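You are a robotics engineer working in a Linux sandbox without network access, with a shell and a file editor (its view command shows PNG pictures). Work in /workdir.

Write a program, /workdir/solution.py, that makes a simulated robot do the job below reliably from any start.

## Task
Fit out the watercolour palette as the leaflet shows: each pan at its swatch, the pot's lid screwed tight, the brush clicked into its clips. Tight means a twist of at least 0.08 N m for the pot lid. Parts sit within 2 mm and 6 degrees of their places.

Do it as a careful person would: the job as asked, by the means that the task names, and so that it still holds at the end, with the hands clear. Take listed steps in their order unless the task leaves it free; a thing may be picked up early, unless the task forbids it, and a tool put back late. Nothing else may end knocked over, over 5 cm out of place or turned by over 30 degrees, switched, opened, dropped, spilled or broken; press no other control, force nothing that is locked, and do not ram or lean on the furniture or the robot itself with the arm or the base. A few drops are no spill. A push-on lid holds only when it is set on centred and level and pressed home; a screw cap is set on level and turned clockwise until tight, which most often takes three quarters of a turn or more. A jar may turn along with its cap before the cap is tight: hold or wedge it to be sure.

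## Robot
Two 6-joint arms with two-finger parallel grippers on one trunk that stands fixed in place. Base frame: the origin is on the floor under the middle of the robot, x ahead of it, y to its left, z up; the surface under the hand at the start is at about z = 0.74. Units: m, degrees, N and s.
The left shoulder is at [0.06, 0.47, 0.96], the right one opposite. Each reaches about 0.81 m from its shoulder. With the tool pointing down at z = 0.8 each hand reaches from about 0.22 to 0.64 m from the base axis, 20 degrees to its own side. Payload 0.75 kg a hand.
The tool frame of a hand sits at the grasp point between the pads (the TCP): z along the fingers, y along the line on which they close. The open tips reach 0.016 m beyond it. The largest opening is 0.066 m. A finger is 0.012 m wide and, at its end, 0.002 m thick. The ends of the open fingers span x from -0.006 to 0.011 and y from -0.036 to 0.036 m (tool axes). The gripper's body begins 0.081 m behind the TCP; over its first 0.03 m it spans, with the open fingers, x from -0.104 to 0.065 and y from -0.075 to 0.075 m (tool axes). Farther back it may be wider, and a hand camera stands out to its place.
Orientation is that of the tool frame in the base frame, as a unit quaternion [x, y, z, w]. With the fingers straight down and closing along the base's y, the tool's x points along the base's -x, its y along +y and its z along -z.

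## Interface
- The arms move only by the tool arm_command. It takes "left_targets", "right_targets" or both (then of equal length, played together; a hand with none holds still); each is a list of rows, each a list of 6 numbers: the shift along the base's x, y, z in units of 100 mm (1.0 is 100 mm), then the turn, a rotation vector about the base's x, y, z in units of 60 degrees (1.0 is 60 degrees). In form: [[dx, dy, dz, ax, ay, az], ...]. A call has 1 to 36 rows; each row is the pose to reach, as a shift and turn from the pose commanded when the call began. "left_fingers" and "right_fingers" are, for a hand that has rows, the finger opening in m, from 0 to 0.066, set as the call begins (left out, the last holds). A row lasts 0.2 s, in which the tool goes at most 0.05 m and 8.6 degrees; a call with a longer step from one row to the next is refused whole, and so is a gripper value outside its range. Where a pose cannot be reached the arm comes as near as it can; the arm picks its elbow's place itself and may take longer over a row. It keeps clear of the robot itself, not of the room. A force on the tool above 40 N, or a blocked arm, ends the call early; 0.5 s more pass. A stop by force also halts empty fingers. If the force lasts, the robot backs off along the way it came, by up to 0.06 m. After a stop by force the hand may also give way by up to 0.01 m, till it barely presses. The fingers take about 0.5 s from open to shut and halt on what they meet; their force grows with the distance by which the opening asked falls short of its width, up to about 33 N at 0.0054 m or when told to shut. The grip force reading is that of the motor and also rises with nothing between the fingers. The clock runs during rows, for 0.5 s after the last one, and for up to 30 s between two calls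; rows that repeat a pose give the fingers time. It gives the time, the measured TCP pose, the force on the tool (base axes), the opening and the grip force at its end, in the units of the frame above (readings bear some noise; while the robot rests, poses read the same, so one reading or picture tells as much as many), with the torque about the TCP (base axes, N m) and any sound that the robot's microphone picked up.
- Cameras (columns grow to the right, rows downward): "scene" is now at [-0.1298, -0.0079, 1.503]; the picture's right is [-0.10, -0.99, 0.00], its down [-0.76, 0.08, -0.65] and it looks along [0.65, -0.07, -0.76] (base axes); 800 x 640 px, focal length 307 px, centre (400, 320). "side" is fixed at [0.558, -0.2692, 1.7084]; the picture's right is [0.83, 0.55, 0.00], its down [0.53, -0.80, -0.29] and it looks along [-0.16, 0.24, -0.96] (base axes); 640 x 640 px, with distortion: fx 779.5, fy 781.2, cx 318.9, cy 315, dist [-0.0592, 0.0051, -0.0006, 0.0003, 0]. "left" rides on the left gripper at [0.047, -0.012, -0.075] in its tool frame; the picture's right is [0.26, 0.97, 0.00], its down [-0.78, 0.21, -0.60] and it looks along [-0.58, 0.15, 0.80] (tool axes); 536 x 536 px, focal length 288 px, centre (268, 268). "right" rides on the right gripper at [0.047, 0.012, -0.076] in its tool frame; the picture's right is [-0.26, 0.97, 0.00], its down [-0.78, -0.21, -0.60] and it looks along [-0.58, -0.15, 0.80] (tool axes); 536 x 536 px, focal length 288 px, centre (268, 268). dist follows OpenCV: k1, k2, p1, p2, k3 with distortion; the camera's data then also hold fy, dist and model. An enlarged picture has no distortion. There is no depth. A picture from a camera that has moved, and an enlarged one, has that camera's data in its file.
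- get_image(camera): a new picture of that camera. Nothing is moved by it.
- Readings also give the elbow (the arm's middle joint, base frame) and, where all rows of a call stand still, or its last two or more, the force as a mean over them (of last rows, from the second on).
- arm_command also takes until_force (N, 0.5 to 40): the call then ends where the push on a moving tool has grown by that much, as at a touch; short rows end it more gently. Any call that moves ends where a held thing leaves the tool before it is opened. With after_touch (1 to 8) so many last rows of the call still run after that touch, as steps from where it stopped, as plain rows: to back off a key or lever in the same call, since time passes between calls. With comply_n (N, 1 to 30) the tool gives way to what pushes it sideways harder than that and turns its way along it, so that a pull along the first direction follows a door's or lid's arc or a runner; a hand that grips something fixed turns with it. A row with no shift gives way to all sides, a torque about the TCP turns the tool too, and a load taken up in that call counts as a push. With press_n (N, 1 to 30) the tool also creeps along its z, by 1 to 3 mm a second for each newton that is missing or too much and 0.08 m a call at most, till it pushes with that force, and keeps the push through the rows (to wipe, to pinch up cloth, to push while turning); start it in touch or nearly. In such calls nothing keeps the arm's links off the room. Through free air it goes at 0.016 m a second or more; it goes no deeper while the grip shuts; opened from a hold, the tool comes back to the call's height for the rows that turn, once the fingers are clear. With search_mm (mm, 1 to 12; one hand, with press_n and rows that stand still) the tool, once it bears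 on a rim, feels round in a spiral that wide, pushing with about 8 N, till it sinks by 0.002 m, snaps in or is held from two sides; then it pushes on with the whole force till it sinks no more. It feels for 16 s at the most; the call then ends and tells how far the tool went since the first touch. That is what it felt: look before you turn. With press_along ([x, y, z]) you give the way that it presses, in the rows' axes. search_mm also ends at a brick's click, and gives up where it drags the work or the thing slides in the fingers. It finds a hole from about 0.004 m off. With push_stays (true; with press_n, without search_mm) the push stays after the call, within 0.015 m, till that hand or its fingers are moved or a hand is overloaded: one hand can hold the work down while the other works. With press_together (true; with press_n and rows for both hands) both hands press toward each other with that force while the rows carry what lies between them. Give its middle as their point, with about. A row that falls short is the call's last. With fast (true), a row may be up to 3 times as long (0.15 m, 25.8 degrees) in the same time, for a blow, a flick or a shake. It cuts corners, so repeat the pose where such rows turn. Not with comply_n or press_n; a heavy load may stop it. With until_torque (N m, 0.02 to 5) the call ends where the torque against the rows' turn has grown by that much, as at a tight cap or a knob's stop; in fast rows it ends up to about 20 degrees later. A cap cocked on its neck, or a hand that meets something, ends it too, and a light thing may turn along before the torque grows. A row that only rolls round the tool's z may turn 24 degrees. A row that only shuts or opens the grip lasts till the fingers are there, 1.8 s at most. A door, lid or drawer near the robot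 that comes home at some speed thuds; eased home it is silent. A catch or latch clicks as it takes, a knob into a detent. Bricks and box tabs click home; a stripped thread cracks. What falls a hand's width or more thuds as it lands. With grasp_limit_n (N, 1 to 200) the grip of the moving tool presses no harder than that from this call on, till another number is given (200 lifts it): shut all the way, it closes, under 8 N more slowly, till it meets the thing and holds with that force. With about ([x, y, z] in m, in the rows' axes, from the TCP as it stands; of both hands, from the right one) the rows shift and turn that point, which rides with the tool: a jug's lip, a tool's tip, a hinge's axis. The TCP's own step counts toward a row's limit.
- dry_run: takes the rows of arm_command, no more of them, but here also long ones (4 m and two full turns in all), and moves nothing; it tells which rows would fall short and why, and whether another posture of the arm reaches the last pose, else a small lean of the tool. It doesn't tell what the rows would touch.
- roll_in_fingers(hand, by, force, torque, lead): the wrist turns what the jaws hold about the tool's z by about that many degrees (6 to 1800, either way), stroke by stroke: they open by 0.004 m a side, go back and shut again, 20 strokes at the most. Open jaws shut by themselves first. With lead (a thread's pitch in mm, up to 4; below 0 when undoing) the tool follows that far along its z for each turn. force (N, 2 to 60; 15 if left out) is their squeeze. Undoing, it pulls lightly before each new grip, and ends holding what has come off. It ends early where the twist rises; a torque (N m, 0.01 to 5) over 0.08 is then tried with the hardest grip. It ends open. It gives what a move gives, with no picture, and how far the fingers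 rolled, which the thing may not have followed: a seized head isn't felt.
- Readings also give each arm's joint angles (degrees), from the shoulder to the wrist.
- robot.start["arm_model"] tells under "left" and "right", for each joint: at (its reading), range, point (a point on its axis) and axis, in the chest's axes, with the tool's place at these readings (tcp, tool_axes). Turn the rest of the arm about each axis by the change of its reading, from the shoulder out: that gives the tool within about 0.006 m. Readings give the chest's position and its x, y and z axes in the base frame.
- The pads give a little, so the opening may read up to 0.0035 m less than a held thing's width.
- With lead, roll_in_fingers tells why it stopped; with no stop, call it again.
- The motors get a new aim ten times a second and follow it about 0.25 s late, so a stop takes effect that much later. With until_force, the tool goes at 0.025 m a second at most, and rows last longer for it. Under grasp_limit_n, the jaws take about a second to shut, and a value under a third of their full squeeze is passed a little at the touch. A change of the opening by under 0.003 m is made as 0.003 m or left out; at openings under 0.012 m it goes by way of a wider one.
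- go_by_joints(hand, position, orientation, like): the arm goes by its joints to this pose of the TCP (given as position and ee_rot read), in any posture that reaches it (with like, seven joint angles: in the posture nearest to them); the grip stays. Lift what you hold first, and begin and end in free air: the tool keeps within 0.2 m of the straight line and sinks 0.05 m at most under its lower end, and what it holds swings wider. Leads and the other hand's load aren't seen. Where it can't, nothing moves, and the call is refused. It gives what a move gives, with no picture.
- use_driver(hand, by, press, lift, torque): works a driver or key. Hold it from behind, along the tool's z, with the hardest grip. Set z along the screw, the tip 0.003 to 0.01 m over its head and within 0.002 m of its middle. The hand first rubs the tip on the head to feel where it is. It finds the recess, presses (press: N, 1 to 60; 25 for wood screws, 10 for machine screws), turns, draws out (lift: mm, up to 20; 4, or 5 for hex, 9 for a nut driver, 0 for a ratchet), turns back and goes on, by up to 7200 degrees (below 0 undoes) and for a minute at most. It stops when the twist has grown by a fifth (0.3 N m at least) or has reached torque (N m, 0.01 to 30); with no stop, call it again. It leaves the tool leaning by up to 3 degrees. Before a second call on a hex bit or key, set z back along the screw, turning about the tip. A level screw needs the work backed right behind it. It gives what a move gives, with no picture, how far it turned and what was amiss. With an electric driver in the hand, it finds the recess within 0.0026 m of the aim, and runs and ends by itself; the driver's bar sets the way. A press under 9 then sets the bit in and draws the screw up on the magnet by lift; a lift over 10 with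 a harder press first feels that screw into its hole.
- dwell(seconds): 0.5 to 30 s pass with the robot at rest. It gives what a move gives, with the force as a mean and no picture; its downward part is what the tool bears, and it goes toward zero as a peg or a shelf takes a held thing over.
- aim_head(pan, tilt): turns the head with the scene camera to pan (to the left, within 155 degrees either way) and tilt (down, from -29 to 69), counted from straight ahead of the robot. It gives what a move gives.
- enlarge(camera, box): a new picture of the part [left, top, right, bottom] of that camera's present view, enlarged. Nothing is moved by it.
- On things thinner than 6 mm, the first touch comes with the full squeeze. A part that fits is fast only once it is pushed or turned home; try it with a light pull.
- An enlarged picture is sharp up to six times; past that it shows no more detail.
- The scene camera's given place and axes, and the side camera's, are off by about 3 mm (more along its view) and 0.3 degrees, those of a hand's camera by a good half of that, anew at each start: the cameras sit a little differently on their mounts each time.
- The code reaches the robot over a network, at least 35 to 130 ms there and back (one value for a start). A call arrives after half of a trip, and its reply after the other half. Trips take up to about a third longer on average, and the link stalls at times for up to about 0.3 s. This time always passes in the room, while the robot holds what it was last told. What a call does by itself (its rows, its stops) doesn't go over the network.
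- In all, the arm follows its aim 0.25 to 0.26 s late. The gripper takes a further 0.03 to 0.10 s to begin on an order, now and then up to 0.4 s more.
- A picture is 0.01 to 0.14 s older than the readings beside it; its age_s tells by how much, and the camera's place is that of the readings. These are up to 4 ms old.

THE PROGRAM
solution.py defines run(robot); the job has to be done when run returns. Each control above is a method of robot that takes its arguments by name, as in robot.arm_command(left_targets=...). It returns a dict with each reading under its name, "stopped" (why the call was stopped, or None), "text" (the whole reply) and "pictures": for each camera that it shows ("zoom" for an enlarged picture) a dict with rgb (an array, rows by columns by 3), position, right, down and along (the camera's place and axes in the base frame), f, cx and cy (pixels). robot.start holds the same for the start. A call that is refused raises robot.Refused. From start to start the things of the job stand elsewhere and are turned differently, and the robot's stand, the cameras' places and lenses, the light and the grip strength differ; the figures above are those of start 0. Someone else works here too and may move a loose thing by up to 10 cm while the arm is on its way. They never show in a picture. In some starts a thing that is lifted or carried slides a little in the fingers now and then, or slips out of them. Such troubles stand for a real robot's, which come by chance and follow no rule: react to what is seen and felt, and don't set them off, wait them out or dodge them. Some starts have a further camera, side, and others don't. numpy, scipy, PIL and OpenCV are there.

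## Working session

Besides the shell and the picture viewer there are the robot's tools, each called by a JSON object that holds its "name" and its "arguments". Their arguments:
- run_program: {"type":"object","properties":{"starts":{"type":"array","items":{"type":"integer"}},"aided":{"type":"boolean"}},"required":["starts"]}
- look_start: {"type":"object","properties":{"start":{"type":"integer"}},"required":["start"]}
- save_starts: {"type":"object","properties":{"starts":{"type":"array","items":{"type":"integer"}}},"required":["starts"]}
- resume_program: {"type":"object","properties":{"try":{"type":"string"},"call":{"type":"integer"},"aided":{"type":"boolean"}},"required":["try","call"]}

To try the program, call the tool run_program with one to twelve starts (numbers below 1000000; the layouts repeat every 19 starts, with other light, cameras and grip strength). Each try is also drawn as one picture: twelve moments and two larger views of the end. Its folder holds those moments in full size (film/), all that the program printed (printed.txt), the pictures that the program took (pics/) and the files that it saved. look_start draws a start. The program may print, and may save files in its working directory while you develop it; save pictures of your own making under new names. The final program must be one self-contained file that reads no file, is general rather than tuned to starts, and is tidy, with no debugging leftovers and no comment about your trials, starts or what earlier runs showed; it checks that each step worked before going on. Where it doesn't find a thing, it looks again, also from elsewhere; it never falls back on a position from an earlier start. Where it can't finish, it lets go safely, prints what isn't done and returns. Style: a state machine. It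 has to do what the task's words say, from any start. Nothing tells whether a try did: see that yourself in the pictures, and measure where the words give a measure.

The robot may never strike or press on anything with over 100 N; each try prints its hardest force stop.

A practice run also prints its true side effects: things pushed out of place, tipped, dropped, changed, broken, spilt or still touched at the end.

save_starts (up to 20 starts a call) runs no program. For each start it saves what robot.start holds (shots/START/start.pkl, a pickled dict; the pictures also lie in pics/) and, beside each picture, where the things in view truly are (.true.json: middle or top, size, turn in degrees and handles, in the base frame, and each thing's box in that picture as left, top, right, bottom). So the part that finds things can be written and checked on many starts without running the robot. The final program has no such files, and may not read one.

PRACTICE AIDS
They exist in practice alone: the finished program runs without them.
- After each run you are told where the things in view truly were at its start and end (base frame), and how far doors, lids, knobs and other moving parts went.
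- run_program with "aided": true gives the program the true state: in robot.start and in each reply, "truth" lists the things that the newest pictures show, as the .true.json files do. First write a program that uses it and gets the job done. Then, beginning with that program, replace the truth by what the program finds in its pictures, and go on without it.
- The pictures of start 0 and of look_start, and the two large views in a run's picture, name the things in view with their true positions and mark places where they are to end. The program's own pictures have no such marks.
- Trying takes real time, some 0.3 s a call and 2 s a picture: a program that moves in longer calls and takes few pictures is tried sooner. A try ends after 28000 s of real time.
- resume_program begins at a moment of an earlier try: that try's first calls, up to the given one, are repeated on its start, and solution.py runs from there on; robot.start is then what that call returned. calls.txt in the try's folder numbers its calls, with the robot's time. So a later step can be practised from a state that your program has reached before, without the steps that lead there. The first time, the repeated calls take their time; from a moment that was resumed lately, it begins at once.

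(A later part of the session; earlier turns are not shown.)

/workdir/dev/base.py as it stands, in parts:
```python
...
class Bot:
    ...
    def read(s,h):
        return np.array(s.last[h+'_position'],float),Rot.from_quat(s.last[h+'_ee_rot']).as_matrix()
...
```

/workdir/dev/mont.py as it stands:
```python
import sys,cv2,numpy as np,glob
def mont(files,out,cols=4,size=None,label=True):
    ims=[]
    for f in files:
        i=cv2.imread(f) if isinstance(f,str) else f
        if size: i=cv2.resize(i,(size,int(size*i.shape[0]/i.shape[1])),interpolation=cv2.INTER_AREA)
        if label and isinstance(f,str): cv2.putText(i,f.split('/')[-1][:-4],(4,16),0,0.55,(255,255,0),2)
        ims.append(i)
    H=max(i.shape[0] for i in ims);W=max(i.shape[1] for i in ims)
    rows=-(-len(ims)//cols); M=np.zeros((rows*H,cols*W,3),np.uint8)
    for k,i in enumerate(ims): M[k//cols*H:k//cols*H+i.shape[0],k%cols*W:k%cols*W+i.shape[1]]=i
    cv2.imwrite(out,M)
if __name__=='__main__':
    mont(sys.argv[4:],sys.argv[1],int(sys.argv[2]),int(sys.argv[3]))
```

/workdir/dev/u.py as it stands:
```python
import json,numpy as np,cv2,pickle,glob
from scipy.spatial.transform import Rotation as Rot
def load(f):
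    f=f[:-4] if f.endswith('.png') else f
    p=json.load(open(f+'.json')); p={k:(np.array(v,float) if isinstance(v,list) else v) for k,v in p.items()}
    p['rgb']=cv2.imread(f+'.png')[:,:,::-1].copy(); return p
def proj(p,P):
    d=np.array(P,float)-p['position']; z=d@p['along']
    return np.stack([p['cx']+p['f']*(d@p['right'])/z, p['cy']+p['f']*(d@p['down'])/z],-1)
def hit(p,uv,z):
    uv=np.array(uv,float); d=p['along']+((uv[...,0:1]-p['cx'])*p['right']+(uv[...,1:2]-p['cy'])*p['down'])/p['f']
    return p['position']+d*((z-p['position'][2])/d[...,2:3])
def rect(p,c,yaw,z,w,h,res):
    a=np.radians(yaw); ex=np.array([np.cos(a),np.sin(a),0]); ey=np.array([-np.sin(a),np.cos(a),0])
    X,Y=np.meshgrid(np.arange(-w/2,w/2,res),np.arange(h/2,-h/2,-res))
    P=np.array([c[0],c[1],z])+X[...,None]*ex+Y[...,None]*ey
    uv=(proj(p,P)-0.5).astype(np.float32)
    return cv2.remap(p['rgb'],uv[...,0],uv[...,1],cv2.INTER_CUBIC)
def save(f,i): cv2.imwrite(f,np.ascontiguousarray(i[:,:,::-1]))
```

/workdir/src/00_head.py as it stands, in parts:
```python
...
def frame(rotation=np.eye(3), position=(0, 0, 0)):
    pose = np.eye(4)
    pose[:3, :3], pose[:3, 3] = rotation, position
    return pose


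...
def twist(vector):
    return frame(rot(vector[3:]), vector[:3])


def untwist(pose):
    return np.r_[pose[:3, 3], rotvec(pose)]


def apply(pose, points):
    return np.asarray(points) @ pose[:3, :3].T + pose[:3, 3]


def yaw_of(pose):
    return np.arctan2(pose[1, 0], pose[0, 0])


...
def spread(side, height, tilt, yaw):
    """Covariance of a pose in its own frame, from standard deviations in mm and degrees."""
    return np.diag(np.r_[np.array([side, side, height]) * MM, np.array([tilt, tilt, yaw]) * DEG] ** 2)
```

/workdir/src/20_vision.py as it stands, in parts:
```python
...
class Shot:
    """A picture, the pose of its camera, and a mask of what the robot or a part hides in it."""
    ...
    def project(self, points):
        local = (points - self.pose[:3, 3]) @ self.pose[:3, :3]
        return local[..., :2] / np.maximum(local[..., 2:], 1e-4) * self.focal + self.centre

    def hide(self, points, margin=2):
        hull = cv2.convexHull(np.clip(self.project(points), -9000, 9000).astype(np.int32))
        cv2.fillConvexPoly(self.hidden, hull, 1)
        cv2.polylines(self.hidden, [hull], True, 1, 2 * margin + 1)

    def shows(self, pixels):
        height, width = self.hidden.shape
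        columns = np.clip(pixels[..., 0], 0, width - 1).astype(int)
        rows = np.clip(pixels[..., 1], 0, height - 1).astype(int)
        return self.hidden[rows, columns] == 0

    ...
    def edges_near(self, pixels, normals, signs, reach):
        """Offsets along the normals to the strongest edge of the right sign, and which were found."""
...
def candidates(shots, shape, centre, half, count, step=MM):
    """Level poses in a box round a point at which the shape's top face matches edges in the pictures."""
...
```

View /workdir/v/a.png

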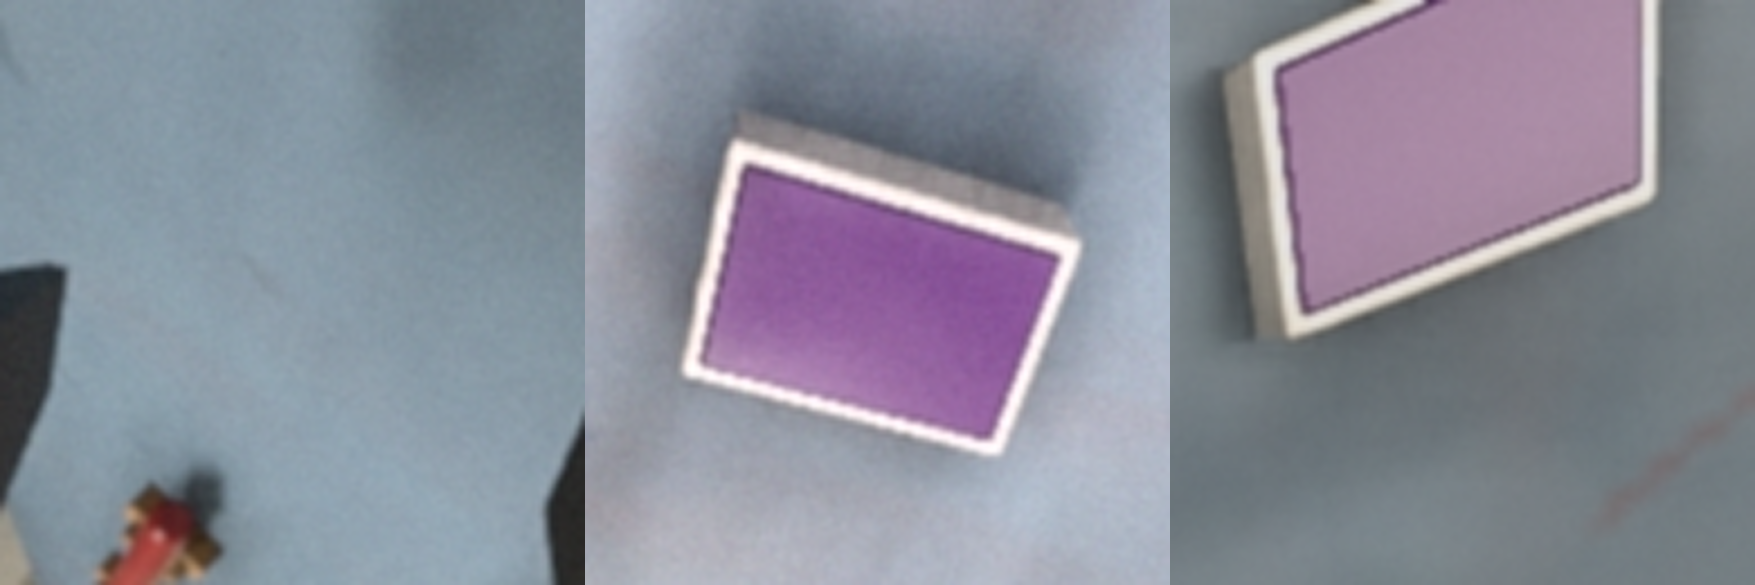

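```bash
cd /workdir
cat > src/10_shapes.py <<'EOF'
# ---------------------------------------------------------------- the things

TABLE = 0.740
PALETTE_TOP = 0.750


def box(half_x, half_y, x=0.0, y=0.0):
    return np.array([[-1, -1], [1, -1], [1, 1], [-1, 1]]) * [half_x, half_y] + [x, y]


def ring(radius, corners=32, x=0.0, y=0.0):
    angles = np.arange(corners) * 2 * np.pi / corners
    return np.stack([np.cos(angles), np.sin(angles)], 1) * radius + [x, y]


def prism(corners, bottom, top):
    return np.vstack([np.c_[corners, np.full(len(corners), z)] for z in (bottom, top)]) * MM


def patch(half_x, half_y, x=0.0, y=0.0, z=0.0):
    grid = itertools.product(np.linspace(-half_x, half_x, 7), np.linspace(-half_y, half_y, 7), [0])
    return (np.array(list(grid)) + [x, y, z]) * MM


class Outline:
    """Points along edges. Sign 1: brighter on the left of the way, as seen; -1: darker; 0: either."""

    def __init__(self, spacing, eye=(0, 0, 1)):
        self.spacing, self.eye, self.rows = spacing, np.array(eye) / MM, []

    def line(self, start, end, sign):
        start, end = np.array(start, float), np.array(end, float)
        length = norm(end - start)
        count = max(1, int(length / self.spacing - 0.5))
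        offsets = (np.arange(count) - (count - 1) / 2) * self.spacing
        way = (end - start) / length
        self.rows.append(np.c_[((start + end) / 2 + offsets[:, None] * way) * MM,
                               np.tile(np.r_[way, sign], (count, 1))])
        return self

    def loop(self, corners, z, sign, facing=(-1, 1)):
        """The sides of an anticlockwise polygon whose outsides face the eye by a cosine in this range."""
        for start, end in zip(corners, np.roll(corners, -1, 0)):
            view = self.eye - np.r_[(start + end) / 2, z]
            outward = np.array([end[1] - start[1], start[0] - end[0], 0])
            if facing[0] <= view @ outward / (norm(view) * norm(outward)) <= facing[1]:
                self.line((*start, z), (*end, z), sign)
        return self

    def arrays(self):
        rows = np.vstack(self.rows)
        return rows[:, :3], rows[:, 3:6], rows[:, 6]


NEAR, FAR = (0, 1), (-1, 0)


class Palette:
    """Origin in the middle of its top face; x runs from the first swatch to the last."""
    symmetry = 1
    level = PALETTE_TOP
    columns = (np.arange(8) - 3.5) * 28
    body = prism(box(120, 110), -10, 0)
    recesses = [box(12.4, 18.4, x, -2) for x in columns] + [box(51, 21, -50, -54), ring(22.1, 12, 75, -58)]
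    swatches = [patch(8, 10, x, 43) for x in columns]
    card = np.vstack([patch(0.5, 20, x + 14, 60) for x in columns[:-1]])

    def __init__(self):
        self.top = self.printed(Outline(3))
        for recess in self.recesses:
            self.top.loop(recess, 0, 0)

    def printed(self, outline):
        outline.loop(box(114, 40, 0, 64), 0.4, 1)
        for x in self.columns:
            corners = np.c_[box(11.5, 15, x, 43.65), np.full(4, 0.4)]
            for k in (3, 0, 1):
                outline.line(corners[k], corners[(k + 1) % 4], -1)
        outline.line((120, -82, 0), (120, 110, 0), 0).line((120, 110, 0), (-120, 110, 0), 0)
        return outline.line((-120, 110, 0), (-120, -82, 0), 0).line((-120, -110, -5), (120, -110, -5), 0)

    def edges(self, eye, coarse):
        outline = self.printed(Outline(4, eye))
        if not coarse:
            for recess in self.recesses:
                outline.loop(recess, 0, -1, (-1, -0.15))
            for x in (-120, 120):
                outline.line((x, -110, -5), (x, -82, -5), 0)
            if eye[1] < -0.11:
                outline.line((-120, -82, 0), (120, -82, 0), 1)
        return outline.arrays()


class Pan:
    symmetry = 2
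    level = TABLE + 13.5 * MM
    body = prism(box(12, 18), -13.5, 0.5)
    face = patch(7, 13)
    top = Outline(1.5).loop(box(12, 18), 0, 1).loop(box(10.5, 16.5), 0, -1)

    def edges(self, eye, coarse):
        outline = Outline(2, eye).loop(box(12, 18), 0, 1)
        return outline.loop(box(10.5, 16.5), 0, -1, NEAR).loop(box(10.5, 16.5), 0.5, -1, FAR).arrays()


class Dish:
    symmetry = 2
    level = TABLE + 16 * MM
    body = prism(box(50, 20), -16, 0)
    face = np.vstack([patch(45, 1, 0, y) for y in (-17, 17)])

    def __init__(self):
        self.top = self.outline(Outline(2))

    @staticmethod
    def outline(outline):
        for x in (-32, 0, 32):
            outline.loop(ring(13, 24, x), 0, -1)
        return outline.loop(box(50, 20), 0, 1)

    def edges(self, eye, coarse):
        return self.outline(Outline(3, eye)).arrays()


class Pot:
    symmetry = 0
    level = TABLE + 39 * MM
    body = np.vstack([prism(ring(20.5, 16), -39, -12), prism(ring(17, 16), -12, 0)])
    face = prism(ring(16), 0, 0)
    top = Outline(1.5).loop(ring(17, 48), 0, 0).loop(ring(15, 48), 0, 0)

    def edges(self, eye, coarse):
        outline = Outline(3, eye).loop(ring(17), 0, 0).loop(ring(15), 0, 0)
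        return outline.loop(ring(20.5), -12, 0, (-0.1, 1)).arrays()


class Lid:
    symmetry = 0
    level = TABLE + 13 * MM
    body = prism(ring(21.5, 16), -13, 0)
    face = patch(12, 12)
    top = Outline(1.5).loop(ring(20.5, 48), 0, 0)

    def edges(self, eye, coarse):
        outline = Outline(3, eye).loop(ring(21.2), -1, -1, FAR).loop(ring(21.2), -13, -1, (0.1, 1))
        return outline.loop(ring(20.2), 0, 0, (0.1, 1)).arrays()


class Brush:
    """Origin on its axis, at the point that belongs midway between the clips; x towards the tip."""
    symmetry = 1
    level = TABLE + 12.5 * MM
    body = prism(box(84, 4.5, 4), -4.5, 4.5)
    face = patch(55, 1.5, -14, 0, 3)
    ferrule = patch(5, 1, 60, 0, 2.5)
    top = Outline(1.5).loop(box(65.5, 4.5, -14.5), 0, 0)

    def edges(self, eye, coarse):
        up = np.r_[0, eye[1:]] / norm(eye[1:])
        left = np.cross(up, X)
        outline = Outline(5)
        for side in (-1, 1):
            outline.line(-80 * X + 4.5 * side * left, 51 * X + 4.5 * side * left, 0)
        cap_shows = eye[0] < -80 * MM
        for x, bulge in ((-80, -up if cap_shows else up), (51, up)):
            arc = [x * X + 4 * (np.cos(a) * bulge + np.sin(a) * left) for a in np.linspace(-0.9, 0.9, 7)]
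            for start, end in zip(arc, arc[1:]):
                outline.line(start, end, 0)
        return outline.arrays()


PALETTE, PAN, DISH, POT, LID, BRUSH = Palette(), Pan(), Dish(), Pot(), Lid(), Brush()


EOF
cat > dev/core.py <<'EOF'
import glob,sys,json,pickle,time,os
for _f in sorted(glob.glob('/workdir/src/*.py')): exec(compile(open(_f).read(),_f,'exec'),globals())
sys.path.insert(0,'/workdir/dev')
from u import load,save
from mont import mont
np.set_printoptions(precision=2,suppress=True,linewidth=200)
def truth(s):
    th={}
    for f in glob.glob(f'/workdir/shots/{s%19}/pics/*.true.json'):
        for t in json.load(open(f))['things']: th[(t['name'],tuple(t['centre']))]=t
    o={}
    for k in sorted(th): o.setdefault(k[0],[]).append(th[k])
    return o
def draw(shot,items,sc=2,crop=None,mask=True):
    i=shot.rgb.copy()
    if mask: i[shot.hidden>0]=i[shot.hidden>0]*.7+[0,0,70]
    i=cv2.resize(i.clip(0,255).astype(np.uint8),None,fx=sc,fy=sc,interpolation=cv2.INTER_CUBIC)
    for shape,T in items:
        P=shape.edges(apply(inv(T),shot.pose[:3,3]),False)[0]
        for u,v in shot.project(apply(T,P)):
            if abs(u)<2000 and abs(v)<2000: cv2.circle(i,(int(u*sc*16-8),int(v*sc*16-8)),18,(0,255,0),-1,cv2.LINE_AA,4)
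    if crop:
        u,v=(shot.project(items[0][1][:3,3])*sc).astype(int);i=cv2.copyMakeBorder(i,crop,crop,crop,crop,0)[max(v,0):max(v,0)+2*crop,max(u,0):max(u,0)+2*crop]
    return np.ascontiguousarray(i[:,:,::-1])
EOF
cat > dev/t1.py <<'EOF'
from core import *
runs=sorted(glob.glob('../runs/00[45]_*'))
for r in runs:
    s=int(r.split('start')[1]);tr=truth(s)
    shots=[Shot(load(f)) for f in sorted(glob.glob(r+'/pics/*zoom.png'))]
    print('==',r)
    for name,shape,n,step in [('watercolour palette',PALETTE,2,2*MM),('paint pan',PAN,14,MM),('mixing dish',DISH,2,MM),('water pot',POT,3,MM),('pot lid',LID,3,MM),('travel brush',BRUSH,3,MM)]:
        t=time.time();C=candidates(shots,shape,np.array([.42,-.06,shape.level]),(.23,.43),n,step);out=[]
        for c in C:
            fs=[Fit(sh,shape,c,spread(3,.3,.2,4),(4,2.5,1.5,1.5)) for sh in shots];f=max(fs,key=lambda f:f.support*f.seen)
            tt=min(tr[name],key=lambda t:norm(t['centre'][:2]-f.pose[:2,3]));d=(f.pose[:2,3]-tt['centre'][:2])*1000
            out.append(f"{f.support:.2f}/{f.seen:.1f}"+(f"({d[0]:.0f},{d[1]:.0f},{(np.degrees(yaw_of(f.pose))-tt['yaw']+90)%180-90 if shape.symmetry else 0:.0f})" if norm(d)<15 else 'x'))
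        print(name[-6:],f'{time.time()-t:.1f}s',*out)
EOF
cd dev; python3 t1.py
```

```text
== ../runs/004_start0
alette 2.7s 0.97/0.6(7,0,0) 0.76/0.5x
nt pan 1.4s 1.00/1.0(3,1,1) 1.00/1.0(3,1,0) 1.00/1.0(4,0,0) 1.00/1.0(3,0,1) 1.00/1.0(3,1,-0) 1.00/1.0(3,-0,1) 1.00/1.0(3,-0,-0) 1.00/1.0(3,1,1) 0.39/1.0x 0.39/1.0x 0.39/1.0x 0.39/1.0x 0.39/1.0x 0.39/1.0x
g dish 2.0s 1.00/1.0(5,0,0) 0.46/1.0x
er pot 0.2s 0.48/1.0(4,0,0) 0.22/1.0x 0.30/1.0x
ot lid 0.2s 0.34/1.0x 0.80/1.0(5,-1,0) 0.39/1.0x
 brush 9.3s 0.55/1.0x 0.48/1.0x 0.44/1.0x
== ../runs/004_start11
alette 2.9s 0.99/0.8(7,-1,-0) 0.69/0.8x
nt pan 1.5s 1.00/1.0(3,-1,-0) 1.00/1.0(3,0,0) 1.00/1.0(3,-0,-0) 1.00/1.0(3,-0,-0) 1.00/1.0(3,-0,-0) 1.00/1.0(4,-1,-0) 0.39/1.0x 0.39/1.0x 0.39/1.0x 0.39/1.0x 0.39/1.0x 0.39/1.0x 1.00/0.6(3,-1,0) 0.39/1.0x
g dish 2.1s 0.99/1.0(5,0,0) 0.57/1.0x
er pot 0.2s 0.62/1.0(4,-0,0) 0.27/1.0x 0.31/1.0x
ot lid 0.2s 0.30/1.0x 0.80/1.0(4,-0,0) 0.31/1.0x
 brush 7.4s 0.56/1.0x 0.52/1.0x 0.60/1.0x
== ../runs/004_start8
alette 2.3s 0.74/0.8(11,-7,-0) 0.64/0.9x
nt pan 1.4s 1.00/1.0(10,-5,-0) 1.00/1.0(11,-4,0) 1.00/1.0(9,-2,-1) 1.00/1.0(8,-3,-0) 1.00/1.0(11,-5,0) 1.00/1.0(10,-4,-1) 0.44/1.0x 0.47/1.0x 0.40/1.0x 0.39/1.0x 0.43/1.0x 0.39/1.0x 1.00/0.5(7,-4,-1) 0.39/1.0x
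g dish 1.9s 0.76/1.0(7,-8,-0) 0.44/1.0x
er pot 0.2s 0.49/1.0(6,-5,0) 0.33/1.0x 0.25/1.0x
ot lid 0.2s 0.73/1.0(5,-7,0) 0.30/1.0x 0.58/0.7x
 brush 8.4s 0.55/1.0x 0.56/1.0x 0.56/1.0x
== ../runs/005_start1
alette 2.7s 0.91/0.6(9,3,0) 0.77/0.5x
nt pan 1.4s 1.00/1.0(7,3,0) 1.00/1.0(6,2,0) 1.00/1.0(7,2,0) 1.00/1.0(6,2,0) 1.00/1.0(5,3,-0) 0.39/1.0x 1.00/1.0(6,2,-0) 0.43/1.0x 0.46/1.0x 0.33/1.0x 0.37/1.0x 0.39/1.0x 0.39/1.0x 0.34/1.0x
g dish 2.0s 0.88/1.0(7,-0,0) 0.42/1.0x
er pot 0.2s 0.52/1.0(6,1,0) 0.29/1.0x 0.27/1.0x
ot lid 0.2s 0.78/1.0(6,1,0) 0.32/1.0x 0.30/1.0x
 brush 10.0s 0.53/1.0x 0.48/1.0x 0.45/1.0x
== ../runs/005_start13
alette 2.8s 0.98/0.5(4,0,0) 0.38/0.5x
nt pan 1.5s 1.00/1.0(2,1,-0) 1.00/1.0(1,-0,-0) 1.00/1.0(1,-0,-0) 1.00/1.0(2,0,-0) 1.00/1.0(1,1,0) 1.00/1.0(2,-0,-0) 1.00/1.0(2,0,-0) 0.45/1.0x 0.45/1.0x 0.41/1.0x 0.44/1.0x 0.45/1.0x 0.39/1.0x 0.39/1.0x
g dish 2.4s 0.99/1.0(1,-1,0) 0.58/1.0x
er pot 0.2s 0.47/1.0(1,-0,0) 0.22/1.0x 0.33/1.0x
ot lid 0.2s 0.32/1.0x 0.80/1.0(1,-1,0) 0.31/1.0x
 brush 10.3s 0.55/1.0x 0.34/1.0x 0.50/1.0x
== ../runs/005_start16
alette 2.7s 0.80/0.6(12,2,0) 0.60/0.7x
nt pan 1.5s 1.00/1.0(13,5,-0) 1.00/1.0(9,4,-0) 1.00/1.0(8,2,1) 1.00/1.0(9,5,1) 1.00/1.0(10,3,1) 1.00/1.0(8,4,-0) 1.00/1.0(12,4,-0) 1.00/1.0(10,4,0) 0.39/1.0x 0.39/1.0x 0.39/1.0x 0.39/1.0x 0.39/1.0x 0.39/1.0x
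g dish 2.1s 0.83/1.0(11,1,0) 0.46/1.0x
er pot 0.2s 0.50/1.0(9,1,0) 0.23/1.0x 0.20/1.0x
ot lid 0.2s 0.70/1.0(11,1,0) 0.36/1.0x 0.23/1.0x
 brush 8.5s 0.32/1.0x 0.48/1.0x 0.45/1.0x
== ../runs/005_start3
alette 2.6s 1.00/0.5(0,-2,-0) 0.41/0.4x
nt pan 1.5s 1.00/1.0(1,-0,-1) 1.00/1.0(1,-1,-1) 1.00/1.0(1,-0,-0) 1.00/1.0(-0,1,-0) 1.00/1.0(0,-2,-1) 0.99/1.0(1,1,-0) 1.00/1.0(-1,-1,-0) 1.00/1.0(-0,-2,-1) 0.40/1.0x 0.40/1.0x 0.40/1.0x 0.39/1.0x 0.39/1.0x 0.39/1.0x
g dish 2.3s 1.00/1.0(-5,-0,-1) 0.61/1.0x
er pot 0.2s 0.90/1.0(-3,0,0) 0.25/1.0x 0.26/1.0x
ot lid 0.2s 0.75/1.0(-3,1,0) 0.31/1.0x 0.37/1.0x
 brush 9.4s 0.35/1.0x 0.55/1.0x 0.32/1.0x
== ../runs/005_start4
alette 2.5s 1.00/0.8(3,-2,0) 0.27/0.7x
nt pan 1.4s 1.00/1.0(0,-1,0) 1.00/1.0(0,-1,0) 1.00/1.0(0,-1,-0) 1.00/1.0(-0,-2,0) 1.00/1.0(0,-1,-0) 1.00/1.0(1,-1,0) 1.00/1.0(-0,-1,-0) 0.44/1.0x 0.44/1.0x 0.46/1.0x 0.41/1.0x 0.42/1.0x 0.40/1.0x 0.39/1.0x
g dish 1.9s 1.00/1.0(1,-1,0) 0.57/1.0x
er pot 0.2s 0.57/1.0(2,-1,0) 0.25/1.0x 0.31/1.0x
ot lid 0.2s 0.27/1.0x 0.77/1.0(2,-1,0) 0.18/1.0x
 brush 8.7s 0.60/1.0x 0.55/1.0x 0.56/1.0x
== ../runs/005_start7
alette 2.7s 0.95/0.7(1,-4,0) 0.34/0.7x
nt pan 1.6s 1.00/1.0(-2,-4,-0) 1.00/1.0(-1,-4,0) 1.00/1.0(-1,-4,-0) 1.00/1.0(-1,-4,0) 0.95/1.0(-1,-4,0) 1.00/1.0(-1,-4,0) 1.00/1.0(-1,-4,-1) 1.00/1.0(-1,-5,-0) 0.45/1.0x 0.35/1.0x 0.45/1.0x 0.39/1.0x 0.39/1.0x 0.39/1.0x
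g dish 2.3s 0.98/1.0(-0,-5,-0) 0.56/1.0x
er pot 0.2s 0.43/1.0(-1,-4,0) 0.26/1.0x 0.26/1.0x
ot lid 0.2s 0.73/1.0(-0,-5,0) 0.09/1.0x 0.54/0.8x
 brush 9.2s 0.42/1.0x 0.44/1.0x 0.42/1.0x
```

```bash
cd /workdir; python3 dev/mont.py v/a.png 4 450 runs/006_start0/pics/00{4,5,7,8}_zoom.png $(ls runs/003_start0/pics/*_right.png | tail -4); ls runs/003_start0/pics/*_right.png | tail -6; cat dev/f3.py | head -50
```

```text
runs/003_start0/pics/022_right.png
runs/003_start0/pics/025_right.png
runs/003_start0/pics/138_right.png
runs/003_start0/pics/141_right.png
runs/003_start0/pics/145_right.png
runs/003_start0/pics/148_right.png
from cal import *
from mont import mont
fs=sorted(glob.glob('../runs/006_start0/pics/*zoom.png'))
L=[e for e in pickle.load(open('../runs/006_start0/log.pkl','rb'))]
mv=[e for e in L if e['name']=='arm_command'][1:3]
ims=[]
for k,f in enumerate(fs[:4]):
    p=load(f);r=mv[k//2]['res'];R=Rot.from_quat(r['left_ee_rot']).as_matrix();t=np.array(r['left_position'])
    i=(255*(p['rgb']/255.)**.6).astype(np.uint8)[:,:,::-1].copy();a=1 if k<2 else 0
    for z in range(-10 if k%2==0 else -5,3):
        for x in range(-8 if k%2==0 else -4,9 if k%2==0 else 5):
            u,v=proj(p,t+R[:,2]*z*.01+R[:,a]*x*.01);cv2.circle(i,(int(u),int(v)),4 if x==z==0 else 2 if x>=0 else 1,(0,0,255) if x==0 or z==0 else (0,255,255),-1)
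    ims.append(i)
mont(ims,'../v/a.png',2)
mont(fs[4:],'../v/b.png',3)
```

View /workdir/v/a.png

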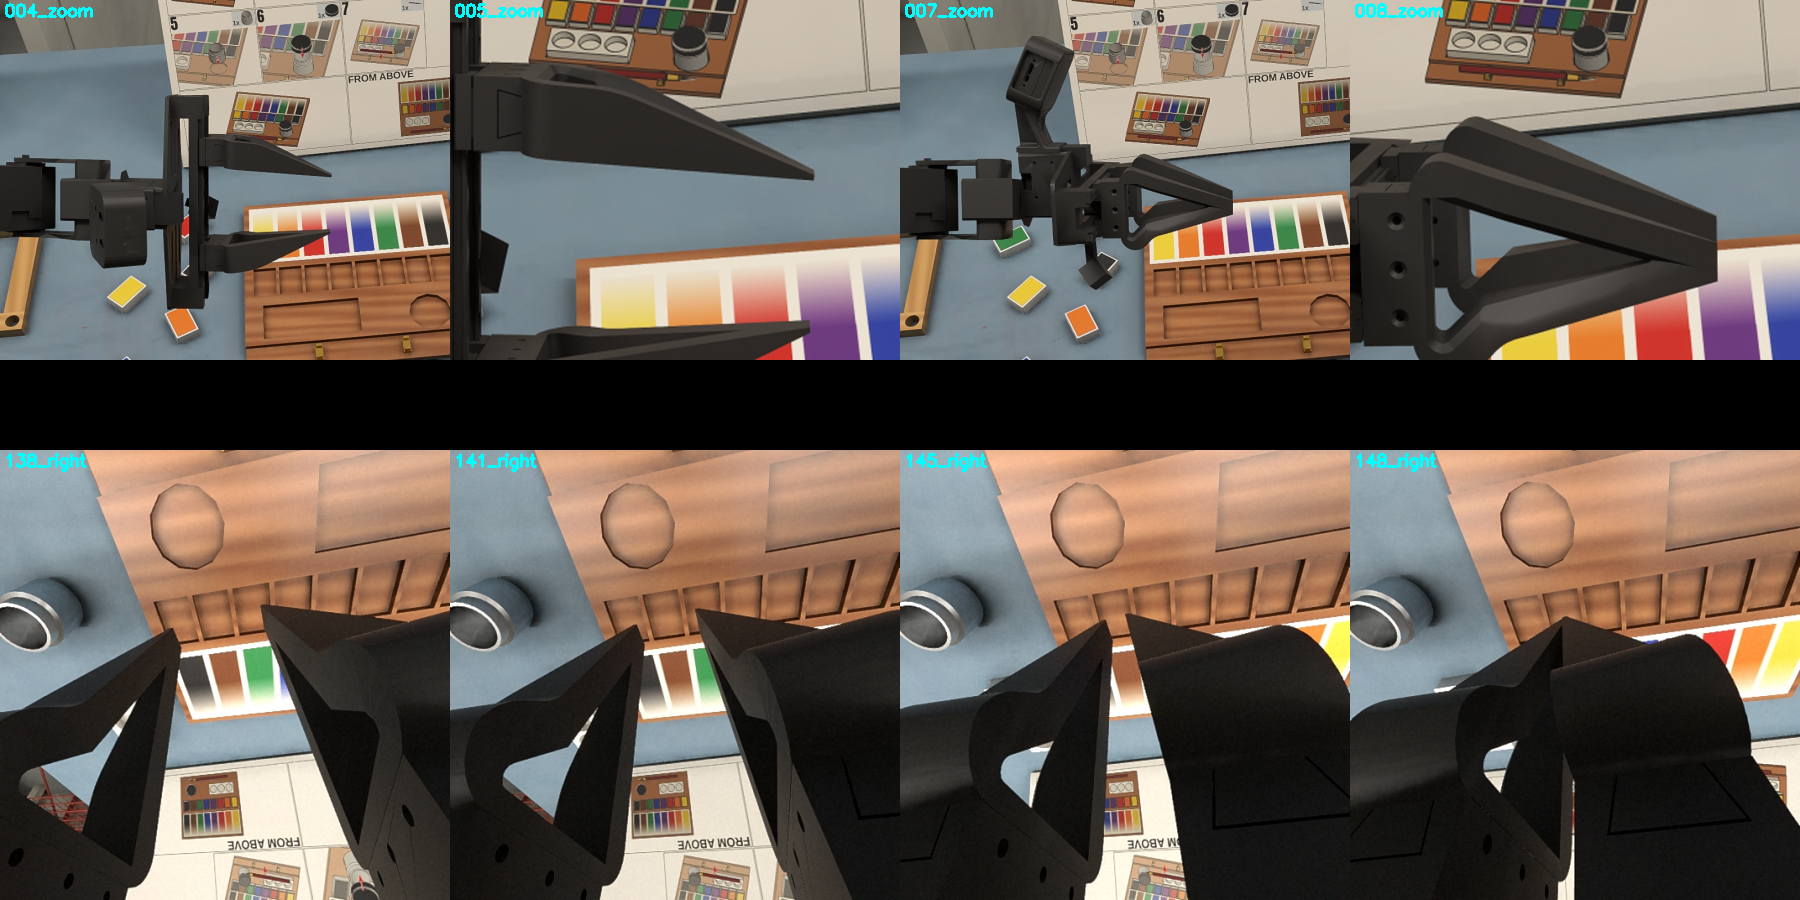

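```bash
cd /workdir/dev
cat > t2.py <<'EOF'
from core import *
MOUNT={'right':frame(Rotation.from_quat([-0.1915,-0.249,0.7525,0.5789]).as_matrix(),(0.0473,0.0126,-0.0755)),'left':frame(Rotation.from_quat([-0.249,-0.1915,0.5789,0.7525]).as_matrix(),(0.0473,-0.0126,-0.0755))}
def finger(side,gap):
    rows=[(13.5,1.5,11.8,-1,2),(-32,-12,25.5,4,27),(-52,-19,31,6,30),(-60,-19,31,7,30)]
    return np.array([(x,side*(gap/MM/2+y),z) for z,x0,x1,y0,y1 in rows for x in(x0,x1) for y in(y0,y1)])*MM
if __name__=='__main__':
    ims=[]
    for f,g in [('003_start0/pics/025_right',.066),('003_start0/pics/138_right',.036),('003_start0/pics/141_right',.024),('003_start0/pics/145_right',.008),('005_start1/pics/014_left',.066),('005_start4/pics/031_right',.066)]:
        sh=Shot(load('../runs/'+f),MOUNT[f.split('_')[-1]])
        for s in(-1,1): sh.hide(finger(s,g),1)
        sh.rgb=255*(sh.rgb/255)**.6
        ims.append(draw(sh,[],1))
    mont(ims,'../v/a.png',3)
    ims=[]
    for h in('left','right'):
      for s in range(10):
        p=pickle.load(open(f'../shots/{s}/start.pkl','rb'))['pictures'][h];sh=Shot(p,MOUNT[h]);sh.rgb=255*(sh.rgb/255)**.6
        i=cv2.resize(sh.rgb.astype(np.uint8),None,fx=4,fy=4,interpolation=cv2.INTER_CUBIC);o=[]
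        for sd in(-1,1):
            uv=sh.project(finger(sd,.066)[:4])*4
            for u,v in uv: cv2.circle(i,(int(u),int(v)),2,(255,0,0),-1)
            u,v=uv.mean(0).astype(int);o.append(i[v-90:v+90,u-90:u+90,::-1])
        ims.append(np.vstack(o))
    mont(ims,'../v/b.png',10)
EOF
python3 t2.py
```

```text
(no output)
```

View /workdir/v/a.png

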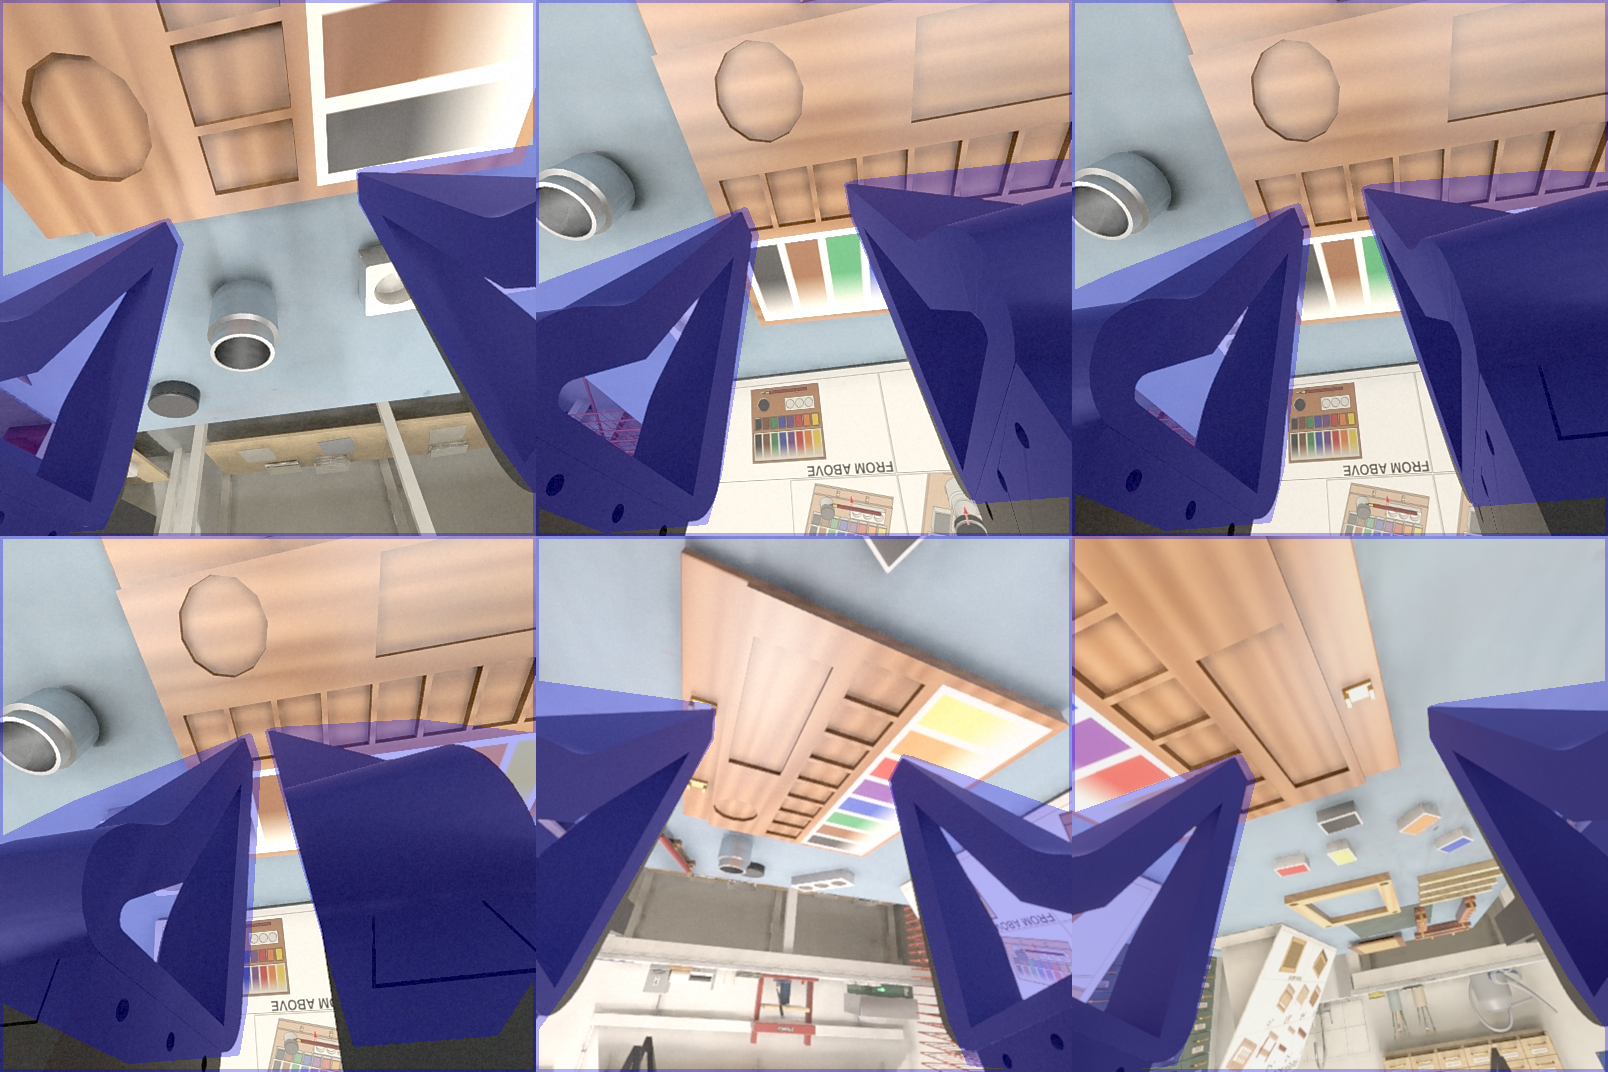

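View /workdir/v/b.png

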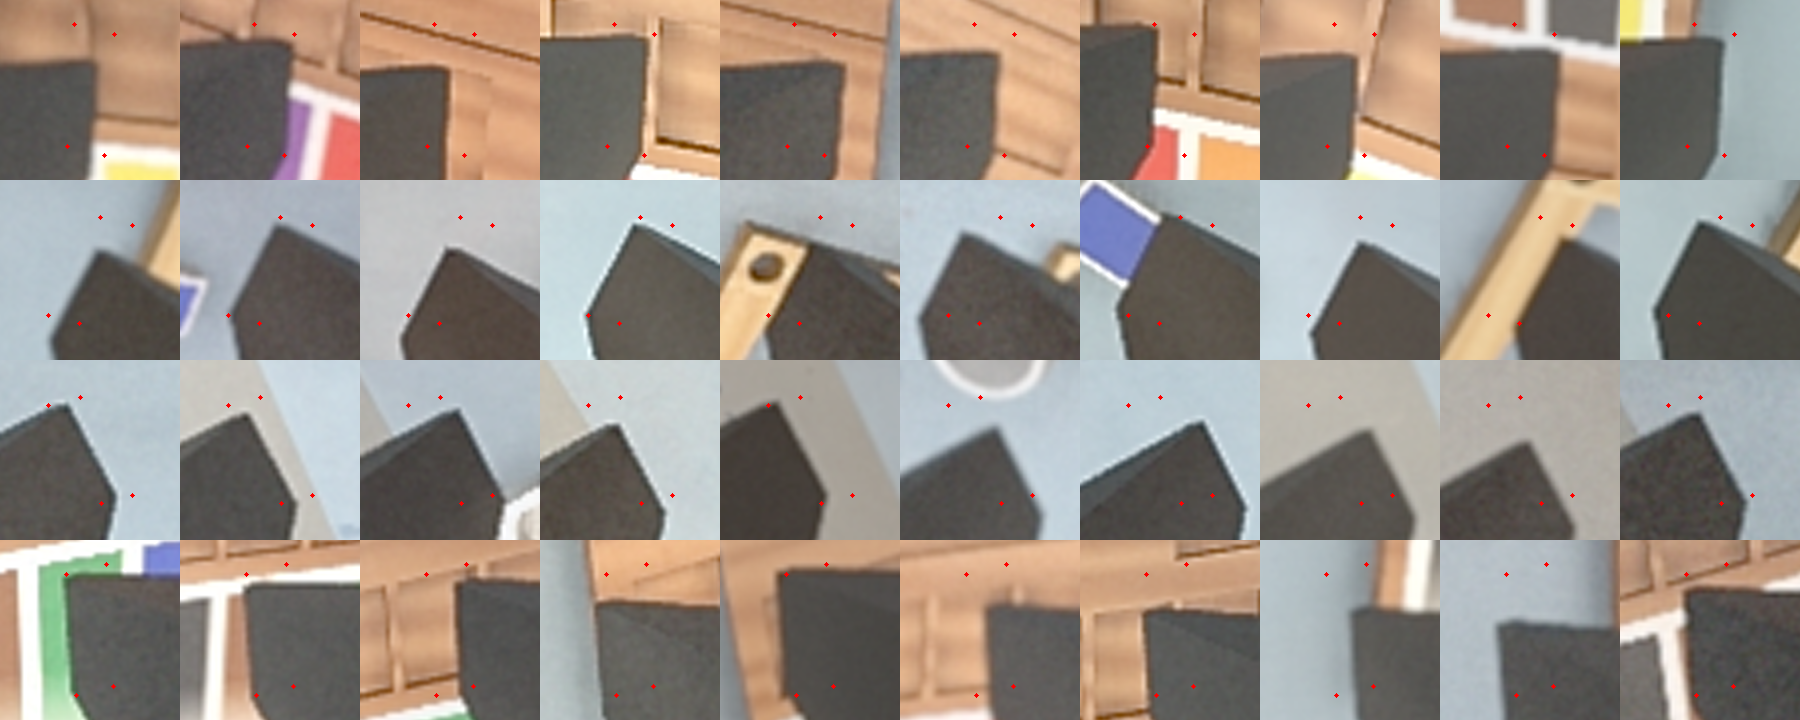

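```bash
cd /workdir/dev
cat > bundle.py <<'EOF'
from core import *
class Par:
    def __init__(s,fn,q): s.fn,s.q=fn,q
    def edges(s,eye,coarse): return s.fn(s.q,eye)
def bundle(fn,q,obs,free,iters=4,reach=(2.5,1.5),sig=1.0,verbose=True):
    """obs: list of [shot,guess,cov]"""
    poses=[o[1] for o in obs]
    for it in range(iters):
        n=len(free);A=np.eye(n)/sig**2*.01;b=np.zeros(n);sup=[];rs=[];bl=[]
        for k,(sh,g,cov) in enumerate(obs):
            f=Fit(sh,Par(fn,q),g,cov,(6,4,3,2.5) if it==0 else reach,poses[k]);T=poses[k]=f.pose;sup.append(f.support)
            eye=apply(inv(T),sh.pose[:3,3]);P,D,S=fn(q,eye);px=sh.project(apply(T,P));al=sh.project(apply(T,P+D*1e-4))-px;N=al[:,::-1]*[1,-1]/norm(al,axis=1)[:,None]
            r=4 if it<iters/2 else 2
            off,ok=sh.edges_near(px,N,S,r);ok&=sh.shows(px)
            if ok.sum()<10: continue
            J=[]
            for name in free:
                P2=fn({**q,name:q[name]+1e-3},eye)[0]
                if len(P2)!=len(P): P2=fn({**q,name:q[name]-1e-3},eye)[0];P2=2*P-P2
                J.append(((sh.project(apply(T,P2))-px)*N).sum(1)/1e-3)
            for st in np.eye(6)*1e-5: J.append(((sh.project(apply(T@twist(st),P))-px)*N).sum(1)/1e-5)
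            J=np.stack(J+[-S],1)[ok];e=(off+.2*S)[ok];w=1/(1+(e/(r/4))**2)/(.09*max(1,ok.sum()/25))
            H=J.T*w@J;h=J.T*w@e;H[n:n+6,n:n+6]+=inv(cov);H[-1,-1]+=1/.09;h[n:n+6]-=inv(cov)@untwist(inv(g)@T)
            K=H[:n,n:]@inv(H[n:,n:]);A+=H[:n,:n]-K@H[n:,:n];b+=h[:n]-K@h[n:];rs.append(np.median(abs(e)))
        d=np.linalg.solve(A,b)
        for name,x in zip(free,d): q[name]+=x
        if verbose: print(it,'support %.2f min %.2f res %.2f'%(np.mean(sup),min(sup),np.mean(rs)))
    print({k:(round(float(q[k]),2),round(float(s),2)) for k,s in zip(free,np.sqrt(np.diag(inv(A))))})
    return poses
EOF
cat > t3.py <<'EOF'
from bundle import *
from t2 import MOUNT
q=dict(x0=0.,x1=10.,z=16,y=33,toe=13.,far=30.,near=30.,out=45.,th=2.)
def fn(q,eye):
    o=Outline(1.5)
    for s in(-1,1):
        a=np.array([q['x0'],s*q['y'],q['z']]);b=np.array([q['x1'],s*q['y'],q['z']]);c=b+[0,s*q['th'],0]
        o.line(a,b,-s);o.line(a+np.array([-q['far'],s*q['toe'],-100])*.25,a,-s);o.line(c,c+np.array([q['near'],s*q['out'],-100])*.2,-s)
    return o.arrays()
obs=[];giv=[]
for h in('left','right'):
  for s in range(19):
    d=pickle.load(open(f'../shots/{s}/start.pkl','rb'));p=d['pictures'][h];obs.append([Shot(p,MOUNT[h]),np.eye(4),np.diag(np.r_[[1.5*MM]*3,[.1*DEG]*3]**2)])
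    T=frame(Rotation.from_quat(d[h+'_ee_rot']).as_matrix(),d[h+'_position']);giv.append(untwist(inv(T)@Shot(p).pose@inv(MOUNT[h])))
for o in obs: o[0].rgb=o[0].rgb
P=bundle(fn,q,obs,['x0','x1','toe','far','out','th'],6)
F=np.array([untwist(inv(p)) for p in P])[:,:3]*1000;G=np.array(giv)[:,:3]*1000
print(F.mean(0),F.std(0),G.std(0),[np.corrcoef(F[:,k],G[:,k])[0,1] for k in range(3)],np.degrees(np.array(giv)[:,3:]).std(0))
print(F[:19].mean(0),F[19:].mean(0),G[:19].mean(0),G[19:].mean(0))
mont([draw(o[0],[(Par(fn,q),T)],2,mask=False)[330:730,200:900] for o,T in list(zip(obs,P))[::5]],'../v/a.png',3,600)
EOF
python3 t3.py
```

```text
0 support 0.10 min 0.00 res 1.01
1 support 0.09 min 0.00 res 0.97
2 support 0.10 min 0.00 res 0.91
3 support 0.10 min 0.00 res 0.58
4 support 0.11 min 0.00 res 0.58
5 support 0.11 min 0.00 res 0.61
{'x0': (1.18, 0.31), 'x1': (9.46, 0.4), 'toe': (20.39, 1.04), 'far': (54.28, 2.26), 'out': (89.73, 1.67), 'th': (3.66, 2.88)}
[ 0.01  0.04 -0.27] [0.9  1.19 1.08] [0.45 0.47 0.3 ] [np.float64(0.15161191381078176), np.float64(-0.16512536550150292), np.float64(0.15820001343915213)] [0.07 0.05 0.06]
[ 0.24 -0.23 -0.31] [-0.21  0.3  -0.24] [-0.04  0.1  -0.45] [ 0.   -0.05  0.06]
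```

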